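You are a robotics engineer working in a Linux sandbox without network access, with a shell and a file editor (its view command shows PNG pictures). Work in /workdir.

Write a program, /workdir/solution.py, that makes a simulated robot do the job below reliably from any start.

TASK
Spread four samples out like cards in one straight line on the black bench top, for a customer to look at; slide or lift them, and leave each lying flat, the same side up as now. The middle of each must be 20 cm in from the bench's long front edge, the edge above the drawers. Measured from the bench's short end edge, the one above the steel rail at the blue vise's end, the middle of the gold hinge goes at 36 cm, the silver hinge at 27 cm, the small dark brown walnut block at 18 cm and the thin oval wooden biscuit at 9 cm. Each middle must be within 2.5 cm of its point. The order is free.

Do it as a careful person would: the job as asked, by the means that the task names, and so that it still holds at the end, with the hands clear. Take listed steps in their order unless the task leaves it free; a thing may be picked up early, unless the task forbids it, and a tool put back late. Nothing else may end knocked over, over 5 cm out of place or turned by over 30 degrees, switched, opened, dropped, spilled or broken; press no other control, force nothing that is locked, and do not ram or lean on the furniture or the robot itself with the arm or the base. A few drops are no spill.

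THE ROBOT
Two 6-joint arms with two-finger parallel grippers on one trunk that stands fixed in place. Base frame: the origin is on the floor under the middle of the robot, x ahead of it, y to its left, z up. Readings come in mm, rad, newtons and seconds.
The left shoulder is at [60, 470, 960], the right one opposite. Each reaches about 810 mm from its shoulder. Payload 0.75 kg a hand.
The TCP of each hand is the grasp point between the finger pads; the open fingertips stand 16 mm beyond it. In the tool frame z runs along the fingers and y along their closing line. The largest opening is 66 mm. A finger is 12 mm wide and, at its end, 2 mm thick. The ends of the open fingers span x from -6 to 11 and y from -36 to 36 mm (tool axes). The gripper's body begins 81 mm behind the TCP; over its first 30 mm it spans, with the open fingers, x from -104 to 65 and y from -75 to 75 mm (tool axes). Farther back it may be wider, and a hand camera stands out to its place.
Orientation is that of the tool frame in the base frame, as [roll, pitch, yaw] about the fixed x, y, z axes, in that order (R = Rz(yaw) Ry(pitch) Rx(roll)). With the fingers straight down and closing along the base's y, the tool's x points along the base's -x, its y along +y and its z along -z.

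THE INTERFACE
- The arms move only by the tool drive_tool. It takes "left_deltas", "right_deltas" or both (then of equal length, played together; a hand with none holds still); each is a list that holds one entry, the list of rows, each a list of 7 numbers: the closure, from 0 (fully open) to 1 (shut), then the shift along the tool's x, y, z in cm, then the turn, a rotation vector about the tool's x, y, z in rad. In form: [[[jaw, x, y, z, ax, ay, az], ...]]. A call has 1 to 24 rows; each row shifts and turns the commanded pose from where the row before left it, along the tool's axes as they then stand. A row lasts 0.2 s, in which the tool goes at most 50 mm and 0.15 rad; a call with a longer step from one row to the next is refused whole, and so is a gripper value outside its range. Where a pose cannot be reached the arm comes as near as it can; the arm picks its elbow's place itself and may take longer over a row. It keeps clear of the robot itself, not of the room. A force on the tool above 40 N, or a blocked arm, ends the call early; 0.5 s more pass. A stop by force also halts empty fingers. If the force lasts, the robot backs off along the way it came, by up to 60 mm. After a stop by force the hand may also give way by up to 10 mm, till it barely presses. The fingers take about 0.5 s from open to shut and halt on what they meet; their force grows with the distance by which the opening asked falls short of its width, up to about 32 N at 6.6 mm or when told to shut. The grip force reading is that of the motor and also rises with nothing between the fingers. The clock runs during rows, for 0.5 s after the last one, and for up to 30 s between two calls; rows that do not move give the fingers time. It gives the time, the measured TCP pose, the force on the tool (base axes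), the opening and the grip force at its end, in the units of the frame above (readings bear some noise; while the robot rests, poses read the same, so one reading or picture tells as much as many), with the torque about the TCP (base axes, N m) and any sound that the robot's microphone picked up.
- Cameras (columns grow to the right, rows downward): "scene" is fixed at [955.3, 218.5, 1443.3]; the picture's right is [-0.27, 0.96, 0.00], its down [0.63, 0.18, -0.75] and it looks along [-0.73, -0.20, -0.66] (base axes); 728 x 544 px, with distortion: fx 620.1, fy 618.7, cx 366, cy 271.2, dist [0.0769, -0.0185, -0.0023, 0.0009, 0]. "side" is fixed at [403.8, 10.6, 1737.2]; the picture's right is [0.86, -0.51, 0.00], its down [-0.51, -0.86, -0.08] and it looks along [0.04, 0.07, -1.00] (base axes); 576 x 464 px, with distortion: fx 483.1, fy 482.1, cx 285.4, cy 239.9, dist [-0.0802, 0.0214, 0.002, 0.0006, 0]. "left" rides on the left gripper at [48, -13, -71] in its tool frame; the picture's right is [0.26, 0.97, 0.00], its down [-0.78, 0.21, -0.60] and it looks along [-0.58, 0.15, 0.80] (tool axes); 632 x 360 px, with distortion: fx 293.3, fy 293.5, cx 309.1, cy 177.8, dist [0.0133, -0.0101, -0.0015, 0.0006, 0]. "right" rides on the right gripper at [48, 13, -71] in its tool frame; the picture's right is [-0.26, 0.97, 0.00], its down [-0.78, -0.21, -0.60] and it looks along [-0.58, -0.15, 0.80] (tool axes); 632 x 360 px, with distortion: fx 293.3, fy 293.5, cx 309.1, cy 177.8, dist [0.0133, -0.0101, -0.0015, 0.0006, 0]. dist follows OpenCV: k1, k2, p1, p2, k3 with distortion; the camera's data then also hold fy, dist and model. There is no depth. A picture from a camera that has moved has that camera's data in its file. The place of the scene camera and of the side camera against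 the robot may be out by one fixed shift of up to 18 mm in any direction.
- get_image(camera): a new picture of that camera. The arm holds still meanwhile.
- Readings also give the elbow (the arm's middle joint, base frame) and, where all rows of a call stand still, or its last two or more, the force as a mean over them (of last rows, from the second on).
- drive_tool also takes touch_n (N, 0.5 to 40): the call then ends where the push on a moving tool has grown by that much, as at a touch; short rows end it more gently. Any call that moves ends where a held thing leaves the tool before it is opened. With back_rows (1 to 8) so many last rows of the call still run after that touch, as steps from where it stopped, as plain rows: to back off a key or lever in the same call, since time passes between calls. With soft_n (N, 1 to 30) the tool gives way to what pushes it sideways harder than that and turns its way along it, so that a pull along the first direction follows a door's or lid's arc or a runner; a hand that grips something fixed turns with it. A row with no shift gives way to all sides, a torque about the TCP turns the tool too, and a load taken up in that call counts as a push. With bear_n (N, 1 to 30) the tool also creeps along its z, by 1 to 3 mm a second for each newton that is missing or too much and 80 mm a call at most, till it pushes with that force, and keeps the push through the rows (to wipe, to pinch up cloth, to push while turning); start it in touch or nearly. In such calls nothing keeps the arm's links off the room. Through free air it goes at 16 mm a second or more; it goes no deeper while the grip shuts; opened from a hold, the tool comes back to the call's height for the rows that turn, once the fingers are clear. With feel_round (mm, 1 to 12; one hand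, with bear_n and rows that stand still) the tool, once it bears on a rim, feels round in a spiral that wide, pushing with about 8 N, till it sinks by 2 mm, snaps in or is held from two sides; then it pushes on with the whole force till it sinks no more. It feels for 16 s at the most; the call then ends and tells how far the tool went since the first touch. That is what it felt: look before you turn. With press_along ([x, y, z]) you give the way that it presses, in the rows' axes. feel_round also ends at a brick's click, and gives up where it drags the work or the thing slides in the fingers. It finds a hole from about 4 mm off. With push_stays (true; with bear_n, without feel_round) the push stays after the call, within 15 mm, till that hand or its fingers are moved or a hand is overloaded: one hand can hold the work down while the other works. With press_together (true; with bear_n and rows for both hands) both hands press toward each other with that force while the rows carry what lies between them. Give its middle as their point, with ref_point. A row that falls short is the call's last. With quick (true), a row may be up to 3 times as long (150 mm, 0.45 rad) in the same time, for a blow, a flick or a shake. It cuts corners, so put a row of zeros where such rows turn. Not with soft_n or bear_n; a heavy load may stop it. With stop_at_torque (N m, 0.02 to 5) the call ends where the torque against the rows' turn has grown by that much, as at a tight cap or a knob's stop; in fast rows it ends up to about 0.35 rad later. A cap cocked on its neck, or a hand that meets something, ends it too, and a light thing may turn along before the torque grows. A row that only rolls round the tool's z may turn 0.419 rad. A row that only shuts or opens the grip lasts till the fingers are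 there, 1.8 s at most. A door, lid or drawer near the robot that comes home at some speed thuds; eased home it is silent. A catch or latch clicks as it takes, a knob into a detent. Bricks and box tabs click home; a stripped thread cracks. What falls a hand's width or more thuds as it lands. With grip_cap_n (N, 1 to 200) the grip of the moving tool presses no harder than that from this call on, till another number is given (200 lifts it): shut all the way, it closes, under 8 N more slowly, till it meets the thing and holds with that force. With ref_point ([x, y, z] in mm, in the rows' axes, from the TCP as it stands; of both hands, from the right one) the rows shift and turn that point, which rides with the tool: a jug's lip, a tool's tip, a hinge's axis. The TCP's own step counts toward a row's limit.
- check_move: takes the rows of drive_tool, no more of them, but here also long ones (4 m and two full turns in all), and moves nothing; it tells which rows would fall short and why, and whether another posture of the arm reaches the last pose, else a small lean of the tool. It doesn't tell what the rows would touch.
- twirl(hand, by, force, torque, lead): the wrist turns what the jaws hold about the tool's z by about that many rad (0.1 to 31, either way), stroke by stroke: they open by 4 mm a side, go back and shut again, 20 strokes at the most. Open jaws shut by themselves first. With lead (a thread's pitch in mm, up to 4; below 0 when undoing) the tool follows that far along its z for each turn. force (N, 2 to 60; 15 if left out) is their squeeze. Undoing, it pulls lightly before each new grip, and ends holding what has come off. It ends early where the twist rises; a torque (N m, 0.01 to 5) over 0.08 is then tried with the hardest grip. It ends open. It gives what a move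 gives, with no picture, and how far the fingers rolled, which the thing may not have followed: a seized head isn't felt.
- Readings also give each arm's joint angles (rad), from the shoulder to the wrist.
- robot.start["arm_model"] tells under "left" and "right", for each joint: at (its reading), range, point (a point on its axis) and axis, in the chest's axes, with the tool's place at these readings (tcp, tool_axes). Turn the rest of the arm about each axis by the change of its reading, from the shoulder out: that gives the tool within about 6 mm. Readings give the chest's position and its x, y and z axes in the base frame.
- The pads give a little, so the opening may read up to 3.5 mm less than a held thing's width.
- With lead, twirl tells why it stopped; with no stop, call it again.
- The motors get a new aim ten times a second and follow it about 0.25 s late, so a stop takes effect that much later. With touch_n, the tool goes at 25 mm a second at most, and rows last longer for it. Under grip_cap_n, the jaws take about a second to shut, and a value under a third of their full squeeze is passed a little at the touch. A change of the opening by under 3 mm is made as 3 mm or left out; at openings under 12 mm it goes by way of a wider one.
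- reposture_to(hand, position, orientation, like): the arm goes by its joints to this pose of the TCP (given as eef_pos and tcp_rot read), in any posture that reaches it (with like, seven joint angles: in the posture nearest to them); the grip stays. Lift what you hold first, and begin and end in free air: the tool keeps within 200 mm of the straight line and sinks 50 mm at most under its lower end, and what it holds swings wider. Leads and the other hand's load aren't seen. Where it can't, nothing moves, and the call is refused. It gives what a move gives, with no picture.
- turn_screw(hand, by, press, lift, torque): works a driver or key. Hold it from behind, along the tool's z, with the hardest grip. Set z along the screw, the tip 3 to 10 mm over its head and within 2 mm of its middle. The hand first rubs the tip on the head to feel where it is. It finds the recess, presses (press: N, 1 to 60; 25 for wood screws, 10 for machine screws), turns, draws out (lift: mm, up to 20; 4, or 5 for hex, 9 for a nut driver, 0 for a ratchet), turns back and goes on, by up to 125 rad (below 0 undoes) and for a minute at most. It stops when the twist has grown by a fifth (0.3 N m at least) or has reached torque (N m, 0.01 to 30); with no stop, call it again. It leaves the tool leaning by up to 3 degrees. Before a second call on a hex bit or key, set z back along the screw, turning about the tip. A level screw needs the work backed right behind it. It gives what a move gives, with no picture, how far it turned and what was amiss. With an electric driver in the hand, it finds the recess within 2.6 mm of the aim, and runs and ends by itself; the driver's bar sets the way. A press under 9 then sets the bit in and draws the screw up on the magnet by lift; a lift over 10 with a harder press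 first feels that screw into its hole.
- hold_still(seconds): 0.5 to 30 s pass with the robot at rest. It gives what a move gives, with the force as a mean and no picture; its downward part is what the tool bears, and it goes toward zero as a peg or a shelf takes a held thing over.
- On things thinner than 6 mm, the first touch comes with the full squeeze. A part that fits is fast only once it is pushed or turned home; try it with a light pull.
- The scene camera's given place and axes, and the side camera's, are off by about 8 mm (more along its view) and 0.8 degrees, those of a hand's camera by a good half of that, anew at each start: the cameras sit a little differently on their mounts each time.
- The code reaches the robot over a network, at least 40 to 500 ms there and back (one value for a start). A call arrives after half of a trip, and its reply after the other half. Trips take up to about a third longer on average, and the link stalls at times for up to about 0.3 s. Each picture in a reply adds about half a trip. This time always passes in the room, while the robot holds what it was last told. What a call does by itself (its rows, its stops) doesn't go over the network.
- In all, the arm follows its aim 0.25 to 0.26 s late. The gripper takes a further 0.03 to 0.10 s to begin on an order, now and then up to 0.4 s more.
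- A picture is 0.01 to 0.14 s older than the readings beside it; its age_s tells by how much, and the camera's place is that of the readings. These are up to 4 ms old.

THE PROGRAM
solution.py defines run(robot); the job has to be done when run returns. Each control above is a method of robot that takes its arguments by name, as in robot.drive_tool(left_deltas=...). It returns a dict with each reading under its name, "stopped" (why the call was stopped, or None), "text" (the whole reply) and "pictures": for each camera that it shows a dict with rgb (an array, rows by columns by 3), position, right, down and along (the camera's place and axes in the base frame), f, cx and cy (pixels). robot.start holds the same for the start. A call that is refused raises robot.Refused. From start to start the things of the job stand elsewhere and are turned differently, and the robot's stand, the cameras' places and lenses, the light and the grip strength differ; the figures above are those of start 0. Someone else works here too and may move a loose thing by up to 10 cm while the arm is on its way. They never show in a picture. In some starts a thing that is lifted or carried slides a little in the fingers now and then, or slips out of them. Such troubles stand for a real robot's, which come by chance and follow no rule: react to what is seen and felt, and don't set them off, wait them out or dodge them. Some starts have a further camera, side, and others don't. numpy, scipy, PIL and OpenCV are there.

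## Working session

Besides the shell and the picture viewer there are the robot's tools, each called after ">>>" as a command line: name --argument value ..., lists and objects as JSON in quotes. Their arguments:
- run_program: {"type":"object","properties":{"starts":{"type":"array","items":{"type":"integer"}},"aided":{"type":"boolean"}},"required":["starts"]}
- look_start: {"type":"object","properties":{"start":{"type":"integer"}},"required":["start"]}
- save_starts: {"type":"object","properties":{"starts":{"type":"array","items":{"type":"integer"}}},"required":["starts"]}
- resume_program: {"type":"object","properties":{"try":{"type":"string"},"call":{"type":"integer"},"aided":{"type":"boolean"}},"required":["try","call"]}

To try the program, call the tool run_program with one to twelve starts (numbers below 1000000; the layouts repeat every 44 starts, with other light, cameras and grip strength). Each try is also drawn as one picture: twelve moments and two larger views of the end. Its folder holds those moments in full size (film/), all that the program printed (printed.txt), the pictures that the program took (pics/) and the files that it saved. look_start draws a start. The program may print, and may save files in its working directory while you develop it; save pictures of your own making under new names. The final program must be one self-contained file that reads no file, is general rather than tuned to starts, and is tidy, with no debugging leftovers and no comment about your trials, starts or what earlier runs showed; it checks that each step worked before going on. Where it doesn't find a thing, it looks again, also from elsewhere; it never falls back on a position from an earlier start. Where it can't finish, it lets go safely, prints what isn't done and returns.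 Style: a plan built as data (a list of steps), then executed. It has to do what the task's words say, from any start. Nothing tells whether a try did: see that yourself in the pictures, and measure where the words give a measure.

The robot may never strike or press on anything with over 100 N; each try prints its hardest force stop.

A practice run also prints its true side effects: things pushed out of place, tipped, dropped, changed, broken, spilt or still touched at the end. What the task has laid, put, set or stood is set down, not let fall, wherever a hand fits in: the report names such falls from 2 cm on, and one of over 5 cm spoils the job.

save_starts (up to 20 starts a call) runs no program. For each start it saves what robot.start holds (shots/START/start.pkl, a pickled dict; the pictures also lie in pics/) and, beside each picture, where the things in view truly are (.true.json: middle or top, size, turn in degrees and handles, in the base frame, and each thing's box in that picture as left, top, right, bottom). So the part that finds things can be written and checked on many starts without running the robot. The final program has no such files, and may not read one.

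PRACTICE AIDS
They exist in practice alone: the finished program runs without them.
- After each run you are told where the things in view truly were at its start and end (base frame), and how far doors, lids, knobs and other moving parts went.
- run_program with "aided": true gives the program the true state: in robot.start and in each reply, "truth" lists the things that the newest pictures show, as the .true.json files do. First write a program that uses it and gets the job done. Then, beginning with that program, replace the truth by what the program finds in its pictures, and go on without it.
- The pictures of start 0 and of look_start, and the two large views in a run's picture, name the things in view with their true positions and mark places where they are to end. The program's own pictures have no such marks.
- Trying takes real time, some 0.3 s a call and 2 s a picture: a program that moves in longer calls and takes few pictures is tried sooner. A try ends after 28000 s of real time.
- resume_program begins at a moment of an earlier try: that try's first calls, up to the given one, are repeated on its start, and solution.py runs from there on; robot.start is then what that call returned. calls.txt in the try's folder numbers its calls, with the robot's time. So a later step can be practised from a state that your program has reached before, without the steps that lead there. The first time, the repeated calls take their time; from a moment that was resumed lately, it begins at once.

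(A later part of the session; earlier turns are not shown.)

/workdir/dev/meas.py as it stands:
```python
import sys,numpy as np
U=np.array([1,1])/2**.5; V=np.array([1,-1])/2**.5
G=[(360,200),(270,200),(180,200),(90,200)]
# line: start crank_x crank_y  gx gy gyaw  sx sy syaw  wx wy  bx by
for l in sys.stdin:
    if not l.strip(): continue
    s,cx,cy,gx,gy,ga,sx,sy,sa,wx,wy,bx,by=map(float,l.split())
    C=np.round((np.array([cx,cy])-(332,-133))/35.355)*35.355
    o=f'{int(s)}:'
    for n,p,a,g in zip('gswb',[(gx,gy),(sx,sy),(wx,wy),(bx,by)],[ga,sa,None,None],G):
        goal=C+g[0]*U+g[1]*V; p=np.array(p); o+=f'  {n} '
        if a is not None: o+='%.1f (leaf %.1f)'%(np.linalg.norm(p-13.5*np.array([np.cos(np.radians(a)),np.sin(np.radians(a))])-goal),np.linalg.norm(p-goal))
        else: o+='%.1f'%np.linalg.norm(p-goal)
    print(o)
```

View /workdir/dev/ends015.png

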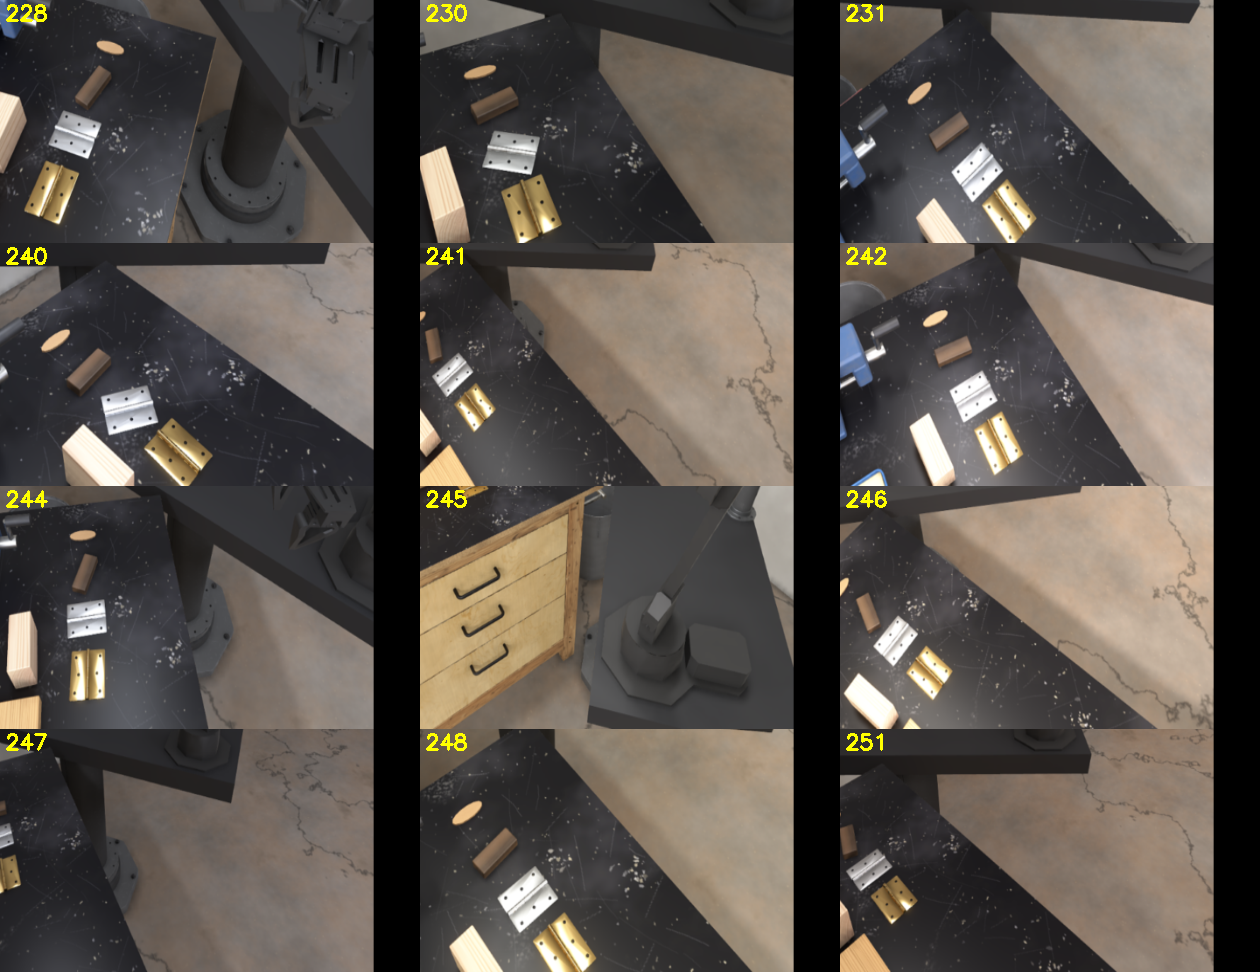

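>>> run_program --starts '[4432,4433,4436,4437,4438,88004,88023,88035,40,41,42,43]'

```text
start 4432: the program ran to its end; ended at 189 s after 153 calls; force stops 0; side effects: none; picture: runs/016_start4432/film.png
truly, at the start (base frame, mm): hinge middle [582.0, 197.0, 863.0], turned -45.0 degrees; side bench front strip top [831.0, 442.0, 860.0], turned -45.0 degrees; hinge middle [509.0, 168.0, 863.0], turned 45.0 degrees; walnut block middle [468.0, 71.0, 868.0], turned -45.0 degrees; joining biscuit middle [394.0, 108.0, 862.0], turned -45.0 degrees; vise crank middle [579.0, -98.0, 955.0], turned to 3960.0 degrees (shut 0.0, open 6750.0); vise jaw middle [638.0, -157.0, 972.0], slid to 44.0 (shut 0.0, open 75.0); pine block middle [693.0, 43.0, 892.0], turned -42.0 degrees
truly, at the end (base frame, mm): hinge middle [656.0, 141.0, 863.0], turned -44.0 degrees; side bench front strip top [831.0, 442.0, 860.0], turned -45.0 degrees; hinge middle [592.0, 97.0, 863.0], turned 46.0 degrees; walnut block middle [516.0, 20.0, 868.0], turned -60.0 degrees; joining biscuit middle [451.0, -46.0, 862.0], turned -41.0 degrees; vise crank middle [579.0, -98.0, 955.0], turned to 3960.0 degrees (shut 0.0, open 6750.0); vise jaw middle [638.0, -157.0, 972.0], slid to 44.0 (shut 0.0, open 75.0)
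truly, parts that move: vise crank turns from 0 (shut) to 6750 (open) degrees: 3960 at the start, 3960 to 3960 on the way, 3960 at the end; vise jaw slides from 0 (shut) to 75 (open) mm: 44 at the start, 44 to 44 on the way, 44 at the end; right top drawer slides from 0 (shut) to 420 (open) mm: 0 at the start, 0 to 0 on the way, 0 at the end; right middle drawer slides from 0 (shut) to 420 (open) mm: 0 at the start, 0 to 0 on the way, 0 at the end
done: the gold hinge lies 3 mm from its point
done: the silver hinge lies 2 mm from its point
done: the walnut block lies 2 mm from its point
done: the biscuit lies 4 mm from its point

start 4433: the program ran to its end; ended at 245 s after 164 calls; force stops 0; side effects: none; picture: runs/016_start4433/film.png
truly, at the start (base frame, mm): hinge middle [569.0, 165.0, 863.0], turned -45.0 degrees; side bench front strip top [795.0, 407.0, 860.0], turned -45.0 degrees; hinge middle [473.0, 170.0, 863.0], turned 45.0 degrees; walnut block middle [375.0, 6.0, 868.0], turned -45.0 degrees; joining biscuit middle [305.0, -33.0, 862.0], turned -45.0 degrees; vise crank middle [544.0, -134.0, 955.0], turned to 3960.0 degrees (shut 0.0, open 6750.0); vise jaw middle [603.0, -193.0, 972.0], slid to 44.0 (shut 0.0, open 75.0); pine block middle [658.0, 7.0, 892.0], turned -42.0 degrees; oak sample board middle [813.0, 106.0, 872.0], turned -45.0 degrees
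truly, at the end (base frame, mm): hinge middle [618.0, 106.0, 863.0], turned -46.0 degrees; side bench front strip top [795.0, 407.0, 860.0], turned -45.0 degrees; hinge middle [555.0, 62.0, 863.0], turned 45.0 degrees; walnut block middle [481.0, -14.0, 868.0], turned -68.0 degrees; joining biscuit middle [417.0, -80.0, 862.0], turned -44.0 degrees; vise crank middle [544.0, -134.0, 955.0], turned to 3960.0 degrees (shut 0.0, open 6750.0); vise jaw middle [603.0, -193.0, 972.0], slid to 44.0 (shut 0.0, open 75.0)
truly, parts that move: vise crank turns from 0 (shut) to 6750 (open) degrees: 3960 at the start, 3960 to 3960 on the way, 3960 at the end; vise jaw slides from 0 (shut) to 75 (open) mm: 44 at the start, 44 to 44 on the way, 44 at the end; right top drawer slides from 0 (shut) to 420 (open) mm: 0 at the start, 0 to 0 on the way, 0 at the end; right middle drawer slides from 0 (shut) to 420 (open) mm: 0 at the start, 0 to 0 on the way, 0 at the end
the walnut block does not lie as expected (58 mm off); planning anew
done: the gold hinge lies 4 mm from its point
done: the silver hinge lies 4 mm from its point
done: the walnut block lies 3 mm from its point
done: the biscuit lies 3 mm from its point

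start 4436: the program ran to its end; ended at 240 s after 175 calls; force stops 0; side effects: none; picture: runs/016_start4436/film.png
truly, at the start (base frame, mm): hinge middle [549.0, 183.0, 863.0], turned -45.0 degrees; side bench front strip top [795.0, 477.0, 860.0], turned -45.0 degrees; hinge middle [428.0, 174.0, 863.0], turned 45.0 degrees; walnut block middle [401.0, 80.0, 868.0], turned -45.0 degrees; joining biscuit middle [287.0, 113.0, 862.0], turned -45.0 degrees; vise crank middle [544.0, -63.0, 955.0], turned to 3960.0 degrees (shut 0.0, open 6750.0); vise jaw middle [603.0, -122.0, 972.0], slid to 44.0 (shut 0.0, open 75.0); pine block middle [658.0, 78.0, 892.0], turned -42.0 degrees
truly, at the end (base frame, mm): hinge middle [616.0, 169.0, 863.0], turned -46.0 degrees; side bench front strip top [795.0, 477.0, 860.0], turned -45.0 degrees; hinge middle [554.0, 126.0, 863.0], turned 45.0 degrees; walnut block middle [480.0, 58.0, 868.0], turned 37.0 degrees; joining biscuit middle [420.0, -9.0, 862.0], turned -46.0 degrees; vise crank middle [544.0, -63.0, 955.0], turned to 3960.0 degrees (shut 0.0, open 6750.0); vise jaw middle [603.0, -122.0, 972.0], slid to 44.0 (shut 0.0, open 75.0); pine block middle [658.0, 78.0, 892.0], turned -42.0 degrees
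truly, parts that move: vise crank turns from 0 (shut) to 6750 (open) degrees: 3960 at the start, 3960 to 3960 on the way, 3960 at the end; vise jaw slides from 0 (shut) to 75 (open) mm: 44 at the start, 44 to 44 on the way, 44 at the end; right top drawer slides from 0 (shut) to 420 (open) mm: 0 at the start, 0 to 0 on the way, 0 at the end; right middle drawer slides from 0 (shut) to 420 (open) mm: 0 at the start, 0 to 0 on the way, 0 at the end
done: the gold hinge lies 4 mm from its point
done: the silver hinge lies 3 mm from its point
done: the walnut block lies 3 mm from its point
done: the biscuit lies 4 mm from its point

start 4437: the program ran to its end; ended at 162 s after 143 calls; force stops 0; side effects: none; picture: runs/016_start4437/film.png
truly, at the start (base frame, mm): hinge middle [526.0, 166.0, 863.0], turned -45.0 degrees; side bench front strip top [795.0, 407.0, 860.0], turned -45.0 degrees; hinge middle [422.0, 26.0, 863.0], turned 45.0 degrees; walnut block middle [349.0, 49.0, 868.0], turned -45.0 degrees; joining biscuit middle [368.0, -136.0, 862.0], turned -45.0 degrees; vise crank middle [544.0, -134.0, 955.0], turned to 3960.0 degrees (shut 0.0, open 6750.0); vise jaw middle [603.0, -193.0, 972.0], slid to 44.0 (shut 0.0, open 75.0); pine block middle [658.0, 7.0, 892.0], turned -42.0 degrees
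truly, at the end (base frame, mm): hinge middle [623.0, 103.0, 863.0], turned -45.0 degrees; side bench front strip top [795.0, 407.0, 860.0], turned -45.0 degrees; hinge middle [555.0, 55.0, 863.0], turned 45.0 degrees; walnut block middle [483.0, -16.0, 868.0], turned -68.0 degrees; joining biscuit middle [422.0, -75.0, 862.0], turned -22.0 degrees; vise crank middle [544.0, -134.0, 955.0], turned to 3960.0 degrees (shut 0.0, open 6750.0); vise jaw middle [603.0, -193.0, 972.0], slid to 44.0 (shut 0.0, open 75.0)
truly, parts that move: vise crank turns from 0 (shut) to 6750 (open) degrees: 3960 at the start, 3960 to 3960 on the way, 3960 at the end; vise jaw slides from 0 (shut) to 75 (open) mm: 44 at the start, 44 to 44 on the way, 44 at the end; right top drawer slides from 0 (shut) to 420 (open) mm: 0 at the start, 0 to 0 on the way, 0 at the end
done: the gold hinge lies 2 mm from its point
done: the silver hinge lies 4 mm from its point
done: the walnut block lies 0 mm from its point
done: the biscuit lies 6 mm from its point

start 4438: the program ran to its end; ended at 176 s after 141 calls; force stops 0; side effects: none; picture: runs/016_start4438/film.png
truly, at the start (base frame, mm): hinge middle [555.0, 141.0, 863.0], turned -45.0 degrees; hinge middle [452.0, 101.0, 863.0], turned 45.0 degrees; walnut block middle [316.0, 19.0, 868.0], turned -45.0 degrees; joining biscuit middle [344.0, -52.0, 862.0], turned -45.0 degrees; vise crank middle [544.0, -134.0, 955.0], turned to 3960.0 degrees (shut 0.0, open 6750.0); vise jaw middle [603.0, -193.0, 972.0], slid to 44.0 (shut 0.0, open 75.0); pine block middle [658.0, 7.0, 892.0], turned -42.0 degrees; shop rag middle [447.0, -334.0, 685.0], its own corners [[343.0, -242.0, 616.0], [528.0, -436.0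, 616.0], [546.0, -414.0, 618.0], [360.0, -238.0, 619.0]], 13% lying open; glue tray middle [742.0, -78.0, 866.0], turned -45.0 degrees
truly, at the end (base frame, mm): hinge middle [614.0, 103.0, 863.0], turned -45.0 degrees; side bench front strip top [795.0, 407.0, 860.0], turned -45.0 degrees; hinge middle [550.0, 61.0, 863.0], turned 46.0 degrees; walnut block middle [479.0, -12.0, 868.0], turned -67.0 degrees; joining biscuit middle [420.0, -77.0, 862.0], turned -44.0 degrees; vise crank middle [544.0, -134.0, 955.0], turned to 3960.0 degrees (shut 0.0, open 6750.0); vise jaw middle [603.0, -193.0, 972.0], slid to 44.0 (shut 0.0, open 75.0)
truly, parts that move: vise crank turns from 0 (shut) to 6750 (open) degrees: 3960 at the start, 3960 to 3960 on the way, 3960 at the end; vise jaw slides from 0 (shut) to 75 (open) mm: 44 at the start, 44 to 44 on the way, 44 at the end; right top drawer slides from 0 (shut) to 420 (open) mm: 0 at the start, 0 to 0 on the way, 0 at the end; right middle drawer slides from 0 (shut) to 420 (open) mm: 0 at the start, 0 to 0 on the way, 0 at the end
done: the gold hinge lies 2 mm from its point
done: the silver hinge lies 2 mm from its point
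done: the walnut block lies 2 mm from its point
done: the biscuit lies 6 mm from its point

start 88004: the program ran to its end; ended at 199 s after 163 calls; force stops 0; side effects: none; picture: runs/016_start88004/film.png
truly, at the start (base frame, mm): hinge middle [645.0, 160.0, 863.0], turned -45.0 degrees; side bench front strip top [866.0, 407.0, 860.0], turned -45.0 degrees; hinge middle [511.0, 128.0, 863.0], turned 45.0 degrees; walnut block middle [373.0, 29.0, 868.0], turned -45.0 degrees; joining biscuit middle [412.0, -64.0, 862.0], turned -45.0 degrees; vise crank middle [615.0, -133.0, 955.0], turned to 3960.0 degrees (shut 0.0, open 6750.0); vise jaw middle [674.0, -193.0, 972.0], slid to 44.0 (shut 0.0, open 75.0); pine block middle [728.0, 7.0, 892.0], turned -42.0 degrees; shop rag middle [518.0, -334.0, 685.0], its own corners [[414.0, -242.0, 616.0], [599.0, -436.0, 616.0], [616.0, -414.0, 618.0], [431.0, -237.0, 619.0]], 13% lying open
truly, at the end (base frame, mm): hinge middle [691.0, 106.0, 863.0], turned -44.0 degrees; side bench front strip top [866.0, 407.0, 860.0], turned -45.0 degrees; hinge middle [625.0, 58.0, 863.0], turned 46.0 degrees; walnut block middle [550.0, -13.0, 868.0], turned -60.0 degrees; joining biscuit middle [489.0, -79.0, 862.0], turned -45.0 degrees; vise crank middle [615.0, -133.0, 955.0], turned to 3960.0 degrees (shut 0.0, open 6750.0); vise jaw middle [674.0, -193.0, 972.0], slid to 44.0 (shut 0.0, open 75.0)
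truly, parts that move: vise crank turns from 0 (shut) to 6750 (open) degrees: 3960 at the start, 3960 to 3960 on the way, 3960 at the end; vise jaw slides from 0 (shut) to 75 (open) mm: 44 at the start, 44 to 44 on the way, 44 at the end; right top drawer slides from 0 (shut) to 420 (open) mm: 0 at the start, 0 to 0 on the way, 0 at the end; right middle drawer slides from 0 (shut) to 420 (open) mm: 0 at the start, 0 to 0 on the way, 0 at the end
the gold hinge does not lie as expected (80 mm off); planning anew
done: the gold hinge lies 4 mm from its point
done: the silver hinge lies 2 mm from its point
done: the walnut block lies 2 mm from its point
done: the biscuit lies 3 mm from its point

start 88023: the program ran to its end; ended at 280 s after 206 calls; force stops 0; side effects: none; picture: runs/016_start88023/film.png
truly, at the start (base frame, mm): hinge middle [638.0, 145.0, 863.0], turned -45.0 degrees; side bench front strip top [866.0, 407.0, 860.0], turned -45.0 degrees; hinge middle [548.0, 105.0, 863.0], turned 45.0 degrees; walnut block middle [470.0, -12.0, 868.0], turned -45.0 degrees; joining biscuit middle [308.0, -13.0, 862.0], turned -45.0 degrees; vise crank middle [615.0, -133.0, 955.0], turned to 3960.0 degrees (shut 0.0, open 6750.0); vise jaw middle [674.0, -193.0, 972.0], slid to 44.0 (shut 0.0, open 75.0); shop rag middle [518.0, -334.0, 685.0], its own corners [[414.0, -242.0, 616.0], [599.0, -436.0, 616.0], [616.0, -414.0, 618.0], [431.0, -237.0, 619.0]], 13% lying open
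truly, at the end (base frame, mm): hinge middle [689.0, 107.0, 863.0], turned -44.0 degrees; side bench front strip top [866.0, 407.0, 860.0], turned -45.0 degrees; hinge middle [623.0, 58.0, 863.0], turned 46.0 degrees; walnut block middle [553.0, -12.0, 868.0], turned -60.0 degrees; joining biscuit middle [485.0, -78.0, 862.0], turned -155.0 degrees; vise crank middle [615.0, -133.0, 955.0], turned to 3960.0 degrees (shut 0.0, open 6750.0); vise jaw middle [674.0, -193.0, 972.0], slid to 44.0 (shut 0.0, open 75.0)
truly, parts that move: vise crank turns from 0 (shut) to 6750 (open) degrees: 3960 at the start, 3960 to 3960 on the way, 3960 at the end; vise jaw slides from 0 (shut) to 75 (open) mm: 44 at the start, 44 to 44 on the way, 44 at the end; right top drawer slides from 0 (shut) to 420 (open) mm: 0 at the start, 0 to 0 on the way, 0 at the end; right middle drawer slides from 0 (shut) to 420 (open) mm: 0 at the start, 0 to 0 on the way, 0 at the end
the biscuit does not lie as expected (12 mm off); planning anew
done: the gold hinge lies 3 mm from its point
done: the silver hinge lies 2 mm from its point
done: the walnut block lies 2 mm from its point
done: the biscuit lies 3 mm from its point

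start 88035: the program ran to its end; ended at 164 s after 142 calls; force stops 0; side effects: none; picture: runs/016_start88035/film.png
truly, at the start (base frame, mm): hinge middle [567.0, 122.0, 863.0], turned -45.0 degrees; side bench front strip top [831.0, 371.0, 860.0], turned -45.0 degrees; hinge middle [467.0, 79.0, 863.0], turned 45.0 degrees; walnut block middle [458.0, -88.0, 868.0], turned -45.0 degrees; joining biscuit middle [329.0, -50.0, 862.0], turned -45.0 degrees; vise crank middle [579.0, -169.0, 955.0], turned to 3960.0 degrees (shut 0.0, open 6750.0); vise jaw middle [638.0, -228.0, 972.0], slid to 44.0 (shut 0.0, open 75.0); pine block middle [693.0, -28.0, 892.0], turned -42.0 degrees
truly, at the end (base frame, mm): hinge middle [653.0, 72.0, 863.0], turned -44.0 degrees; side bench front strip top [831.0, 371.0, 860.0], turned -45.0 degrees; hinge middle [588.0, 26.0, 863.0], turned 47.0 degrees; walnut block middle [514.0, -47.0, 868.0], turned -69.0 degrees; joining biscuit middle [453.0, -109.0, 862.0], turned -30.0 degrees; vise crank middle [579.0, -169.0, 955.0], turned to 3960.0 degrees (shut 0.0, open 6750.0); vise jaw middle [638.0, -228.0, 972.0], slid to 44.0 (shut 0.0, open 75.0)
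truly, parts that move: vise crank turns from 0 (shut) to 6750 (open) degrees: 3960 at the start, 3960 to 3960 on the way, 3960 at the end; vise jaw slides from 0 (shut) to 75 (open) mm: 44 at the start, 44 to 44 on the way, 44 at the end; right top drawer slides from 0 (shut) to 420 (open) mm: 0 at the start, 0 to 0 on the way, 0 at the end; right middle drawer slides from 0 (shut) to 420 (open) mm: 0 at the start, 0 to 0 on the way, 0 at the end
done: the gold hinge lies 2 mm from its point
done: the silver hinge lies 3 mm from its point
done: the walnut block lies 2 mm from its point
done: the biscuit lies 4 mm from its point

start 40: the program ran to its end; ended at 177 s after 144 calls; force stops 0; side effects: none; picture: runs/016_start40/film.png
truly, at the start (base frame, mm): hinge middle [548.0, 223.0, 863.0], turned -45.0 degrees; side bench front strip top [795.0, 478.0, 860.0], turned -45.0 degrees; hinge middle [454.0, 195.0, 863.0], turned 45.0 degrees; walnut block middle [361.0, 164.0, 868.0], turned -45.0 degrees; joining biscuit middle [317.0, 91.0, 862.0], turned -45.0 degrees; vise crank middle [544.0, -63.0, 955.0], turned to 3960.0 degrees (shut 0.0, open 6750.0); vise jaw middle [603.0, -122.0, 972.0], slid to 44.0 (shut 0.0, open 75.0); pine block middle [658.0, 78.0, 892.0], turned -42.0 degrees; shop rag middle [447.0, -263.0, 685.0], its own corners [[343.0, -171.0, 616.0], [529.0, -365.0, 616.0], [546.0, -343.0, 618.0], [360.0, -167.0, 619.0]], 13% lying open; glue tray middle [742.0, -7.0, 866.0], turned -45.0 degrees
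truly, at the end (base frame, mm): hinge middle [617.0, 177.0, 863.0], turned -45.0 degrees; side bench front strip top [795.0, 478.0, 860.0], turned -45.0 degrees; hinge middle [555.0, 131.0, 863.0], turned 45.0 degrees; walnut block middle [486.0, 56.0, 868.0], turned 39.0 degrees; joining biscuit middle [420.0, -9.0, 862.0], turned -46.0 degrees; vise crank middle [544.0, -63.0, 955.0], turned to 3960.0 degrees (shut 0.0, open 6750.0); vise jaw middle [603.0, -122.0, 972.0], slid to 44.0 (shut 0.0, open 75.0); pine block middle [658.0, 78.0, 892.0], turned -42.0 degrees
truly, parts that move: vise crank turns from 0 (shut) to 6750 (open) degrees: 3960 at the start, 3960 to 3960 on the way, 3960 at the end; vise jaw slides from 0 (shut) to 75 (open) mm: 44 at the start, 44 to 44 on the way, 44 at the end; right top drawer slides from 0 (shut) to 420 (open) mm: 0 at the start, 0 to 0 on the way, 0 at the end; right middle drawer slides from 0 (shut) to 420 (open) mm: 0 at the start, 0 to 0 on the way, 0 at the end
done: the gold hinge lies 2 mm from its point
done: the silver hinge lies 2 mm from its point
done: the walnut block lies 6 mm from its point
done: the biscuit lies 3 mm from its point

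start 41: the program ran to its end; ended at 168 s after 148 calls; force stops 0; side effects: none; picture: runs/016_start41/film.png
truly, at the start (base frame, mm): hinge middle [591.0, 210.0, 863.0], turned -45.0 degrees; side bench front strip top [831.0, 442.0, 860.0], turned -45.0 degrees; hinge middle [483.0, 124.0, 863.0], turned 45.0 degrees; walnut block middle [451.0, 4.0, 868.0], turned -45.0 degrees; joining biscuit middle [337.0, 70.0, 862.0], turned -45.0 degrees; vise crank middle [579.0, -98.0, 955.0], turned to 3960.0 degrees (shut 0.0, open 6750.0); vise jaw middle [638.0, -157.0, 972.0], slid to 44.0 (shut 0.0, open 75.0); pine block middle [693.0, 43.0, 892.0], turned -42.0 degrees; shop rag middle [483.0, -299.0, 685.0], its own corners [[379.0, -207.0, 616.0], [564.0, -400.0, 616.0], [581.0, -378.0, 618.0], [396.0, -202.0, 619.0]], 13% lying open
truly, at the end (base frame, mm): hinge middle [656.0, 143.0, 863.0], turned -46.0 degrees; side bench front strip top [831.0, 442.0, 860.0], turned -45.0 degrees; hinge middle [587.0, 92.0, 863.0], turned 44.0 degrees; walnut block middle [518.0, 26.0, 868.0], turned -59.0 degrees; joining biscuit middle [458.0, -42.0, 862.0], turned -43.0 degrees; vise crank middle [579.0, -98.0, 955.0], turned to 3960.0 degrees (shut 0.0, open 6750.0); vise jaw middle [638.0, -157.0, 972.0], slid to 44.0 (shut 0.0, open 75.0)
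truly, parts that move: vise crank turns from 0 (shut) to 6750 (open) degrees: 3960 at the start, 3960 to 3960 on the way, 3960 at the end; vise jaw slides from 0 (shut) to 75 (open) mm: 44 at the start, 44 to 44 on the way, 44 at the end; right top drawer slides from 0 (shut) to 420 (open) mm: 0 at the start, 0 to 0 on the way, 0 at the end; right middle drawer slides from 0 (shut) to 420 (open) mm: 0 at the start, 0 to 0 on the way, 0 at the end
done: the gold hinge lies 4 mm from its point
done: the silver hinge lies 2 mm from its point
done: the walnut block lies 4 mm from its point
done: the biscuit lies 6 mm from its point

start 42: the program ran to its end; ended at 169 s after 141 calls; force stops 0; side effects: none; picture: runs/016_start42/film.png
truly, at the start (base frame, mm): hinge middle [586.0, 256.0, 863.0], turned -45.0 degrees; side bench front strip top [831.0, 513.0, 860.0], turned -45.0 degrees; hinge middle [479.0, 245.0, 863.0], turned 45.0 degrees; walnut block middle [412.0, 195.0, 868.0], turned -45.0 degrees; joining biscuit middle [353.0, 149.0, 862.0], turned -45.0 degrees; vise crank middle [579.0, -27.0, 955.0], turned to 3960.0 degrees (shut 0.0, open 6750.0); vise jaw middle [638.0, -87.0, 972.0], slid to 44.0 (shut 0.0, open 75.0); shop rag middle [483.0, -228.0, 685.0], its own corners [[379.0, -136.0, 616.0], [564.0, -330.0, 616.0], [581.0, -308.0, 618.0], [395.0, -131.0, 619.0]], 13% lying open; pine block middle [693.0, 113.0, 892.0], turned -42.0 degrees
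truly, at the end (base frame, mm): hinge middle [653.0, 212.0, 863.0], turned -46.0 degrees; side bench front strip top [831.0, 513.0, 860.0], turned -45.0 degrees; hinge middle [590.0, 164.0, 863.0], turned 46.0 degrees; walnut block middle [517.0, 91.0, 868.0], turned -128.0 degrees; joining biscuit middle [452.0, 28.0, 862.0], turned -45.0 degrees; vise crank middle [579.0, -27.0, 955.0], turned to 3960.0 degrees (shut 0.0, open 6750.0); vise jaw middle [638.0, -87.0, 972.0], slid to 44.0 (shut 0.0, open 75.0)
truly, parts that move: vise crank turns from 0 (shut) to 6750 (open) degrees: 3960 at the start, 3960 to 3960 on the way, 3960 at the end; vise jaw slides from 0 (shut) to 75 (open) mm: 44 at the start, 44 to 44 on the way, 44 at the end; right top drawer slides from 0 (shut) to 420 (open) mm: 0 at the start, 0 to 0 on the way, 0 at the end; right middle drawer slides from 0 (shut) to 420 (open) mm: 0 at the start, 0 to 0 on the way, 0 at the end
done: the gold hinge lies 2 mm from its point
done: the silver hinge lies 0 mm from its point
done: the walnut block lies 0 mm from its point
done: the biscuit lies 2 mm from its point

start 43: the program ran to its end; ended at 161 s after 140 calls; force stops 0; side effects: none; picture: runs/016_start43/film.png
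truly, at the start (base frame, mm): hinge middle [574.0, 228.0, 863.0], turned -45.0 degrees; side bench front strip top [795.0, 478.0, 860.0], turned -45.0 degrees; hinge middle [481.0, 185.0, 863.0], turned 45.0 degrees; walnut block middle [355.0, 47.0, 868.0], turned -45.0 degrees; joining biscuit middle [340.0, -29.0, 862.0], turned -45.0 degrees; vise crank middle [544.0, -63.0, 955.0], turned to 3960.0 degrees (shut 0.0, open 6750.0); vise jaw middle [603.0, -122.0, 972.0], slid to 44.0 (shut 0.0, open 75.0); pine block middle [658.0, 78.0, 892.0], turned -42.0 degrees; shop rag middle [447.0, -263.0, 685.0], its own corners [[343.0, -171.0, 616.0], [529.0, -365.0, 616.0], [546.0, -343.0, 618.0], [360.0, -167.0, 619.0]], 13% lying open
truly, at the end (base frame, mm): hinge middle [617.0, 176.0, 863.0], turned -44.0 degrees; side bench front strip top [795.0, 478.0, 860.0], turned -45.0 degrees; hinge middle [549.0, 131.0, 863.0], turned 46.0 degrees; walnut block middle [480.0, 47.0, 868.0], turned 38.0 degrees; joining biscuit middle [419.0, -8.0, 862.0], turned -45.0 degrees; vise crank middle [544.0, -63.0, 955.0], turned to 3960.0 degrees (shut 0.0, open 6750.0); vise jaw middle [603.0, -122.0, 972.0], slid to 44.0 (shut 0.0, open 75.0); pine block middle [658.0, 78.0, 892.0], turned -42.0 degrees
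truly, parts that move: vise crank turns from 0 (shut) to 6750 (open) degrees: 3960 at the start, 3960 to 3960 on the way, 3960 at the end; vise jaw slides from 0 (shut) to 75 (open) mm: 44 at the start, 44 to 44 on the way, 44 at the end; right top drawer slides from 0 (shut) to 420 (open) mm: 0 at the start, 0 to 0 on the way, 0 at the end
the walnut block does not lie as expected (8 mm off); planning anew
done: the gold hinge lies 2 mm from its point
done: the silver hinge lies 3 mm from its point
done: the walnut block lies 8 mm from its point
done: the biscuit lies 3 mm from its point
```

```bash
cd /workdir && python dev/meas.py <<'E'
4432 579 -98 656 141 -44 592 97 46 516 20 451 -46
4433 544 -134 618 106 -46 555 62 45 481 -14 417 -80
4436 544 -63 616 169 -46 554 126 45 480 58 420 -9
4437 544 -134 623 103 -45 555 55 45 483 -16 422 -75
4438 544 -134 614 103 -45 550 61 46 479 -12 420 -77
88004 615 -133 691 106 -44 625 58 46 550 -13 489 -79
88023 615 -133 689 107 -44 623 58 46 553 -12 485 -78
88035 579 -169 653 72 -44 588 26 47 514 -47 453 -109
40 544 -63 617 177 -45 555 131 45 486 56 420 -9
41 579 -98 656 143 -46 587 92 44 518 26 458 -42
42 579 -27 653 212 -46 590 164 46 517 91 452 28
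43 544 -63 617 176 -44 549 131 46 480 47 419 -8
E
cmp solution.py runs/016_start43/solution.py && cmp solution.py runs/015_start228/solution.py && echo "same file in both runs"
grep -c "planning anew" runs/015_*/printed.txt runs/016_*/printed.txt | grep -v ":0"; grep -h "planning anew\|looking again\|cannot" runs/015_*/printed.txt runs/016_*/printed.txt
python - <<'E'
import cv2,glob,numpy as np
ims=[]
for d in sorted(glob.glob('/workdir/runs/016_*')):
    im=cv2.imread(sorted(glob.glob(d+'/film/*.png'))[-1])
    im=cv2.resize(im,(480,330),interpolation=cv2.INTER_AREA); cv2.putText(im,d.split('start')[1],(5,20),0,0.7,(0,255,255),2); ims.append(im)
cv2.imwrite('/workdir/dev/ends016.png',np.vstack([np.hstack(ims[i:i+3]) for i in range(0,12,3)]))
E
```

```text
4432:  g 3.4 (leaf 14.6)  s 3.7 (leaf 17.2)  w 1.2  b 3.9
4433:  g 2.6 (leaf 12.2)  s 3.1 (leaf 16.3)  w 0.2  b 2.2
4436:  g 5.3 (leaf 16.8)  s 3.8 (leaf 11.2)  w 1.7  b 3.4
4437:  g 5.4 (leaf 18.0)  s 4.2 (leaf 11.9)  w 2.9  b 5.6
4438:  g 3.7 (leaf 11.7)  s 4.2 (leaf 12.8)  w 2.8  b 2.9
88004:  g 3.3 (leaf 14.1)  s 1.3 (leaf 13.0)  w 1.9  b 1.6
88023:  g 3.3 (leaf 11.9)  s 2.0 (leaf 11.6)  w 2.6  b 2.9
88035:  g 3.6 (leaf 11.2)  s 2.2 (leaf 14.4)  w 3.3  b 4.2
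40:  g 2.8 (leaf 11.2)  s 1.6 (leaf 15.1)  w 5.2  b 3.4
41:  g 5.3 (leaf 13.7)  s 3.4 (leaf 10.1)  w 5.1  b 5.5
42:  g 2.5 (leaf 11.9)  s 1.5 (leaf 13.2)  w 1.2  b 0.6
43:  g 1.7 (leaf 11.9)  s 5.0 (leaf 11.7)  w 9.6  b 2.0
same file in both runs
runs/015_start230/printed.txt:1
runs/015_start231/printed.txt:2
runs/015_start240/printed.txt:1
runs/015_start244/printed.txt:1
runs/015_start247/printed.txt:1
runs/016_start43/printed.txt:1
runs/016_start4433/printed.txt:1
runs/016_start88004/printed.txt:1
runs/016_start88023/printed.txt:1
the silver hinge does not lie as expected (49 mm off); planning anew
the walnut block does not lie as expected (94 mm off); planning anew
the walnut block does not lie as expected (8 mm off); planning anew
the silver hinge does not lie as expected (56 mm off); planning anew
the gold hinge does not lie as expected (70 mm off); planning anew
the gold hinge does not lie as expected (66 mm off); planning anew
the walnut block does not lie as expected (8 mm off); planning anew
the walnut block does not lie as expected (58 mm off); planning anew
the gold hinge does not lie as expected (80 mm off); planning anew
the biscuit does not lie as expected (12 mm off); planning anew
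```

View /workdir/dev/ends016.png

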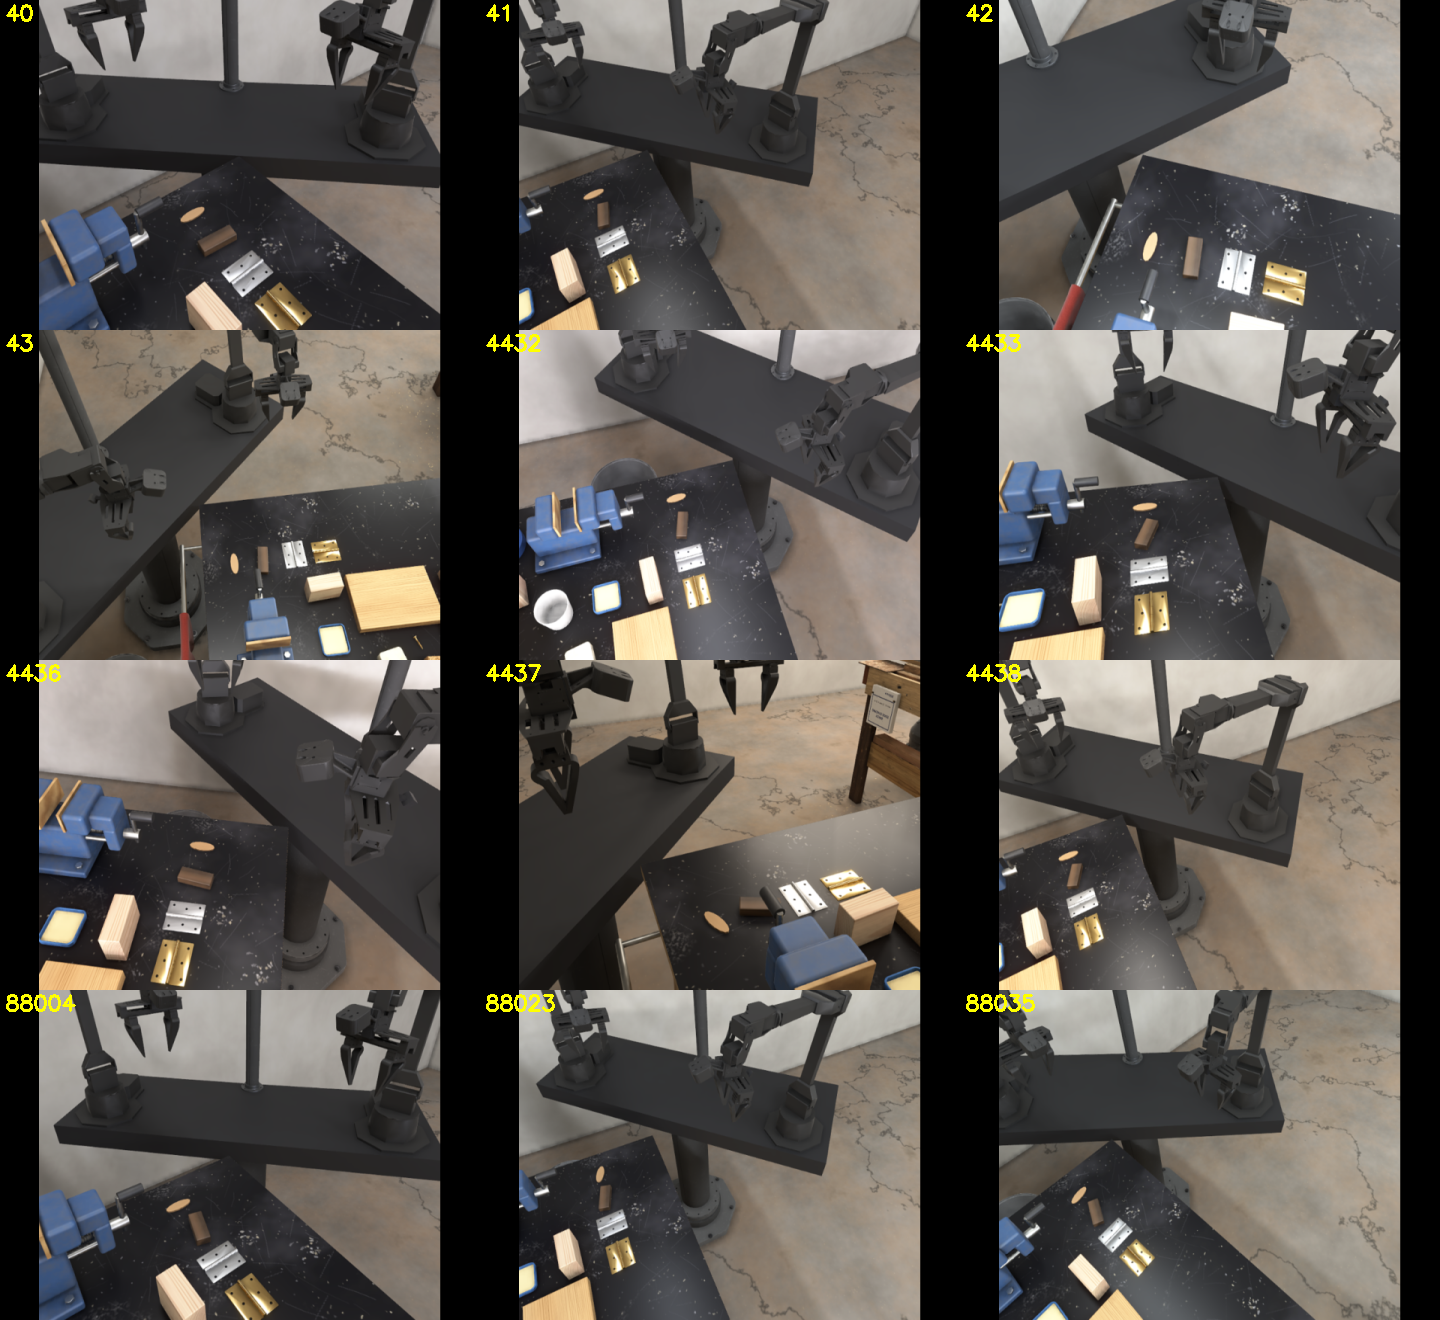

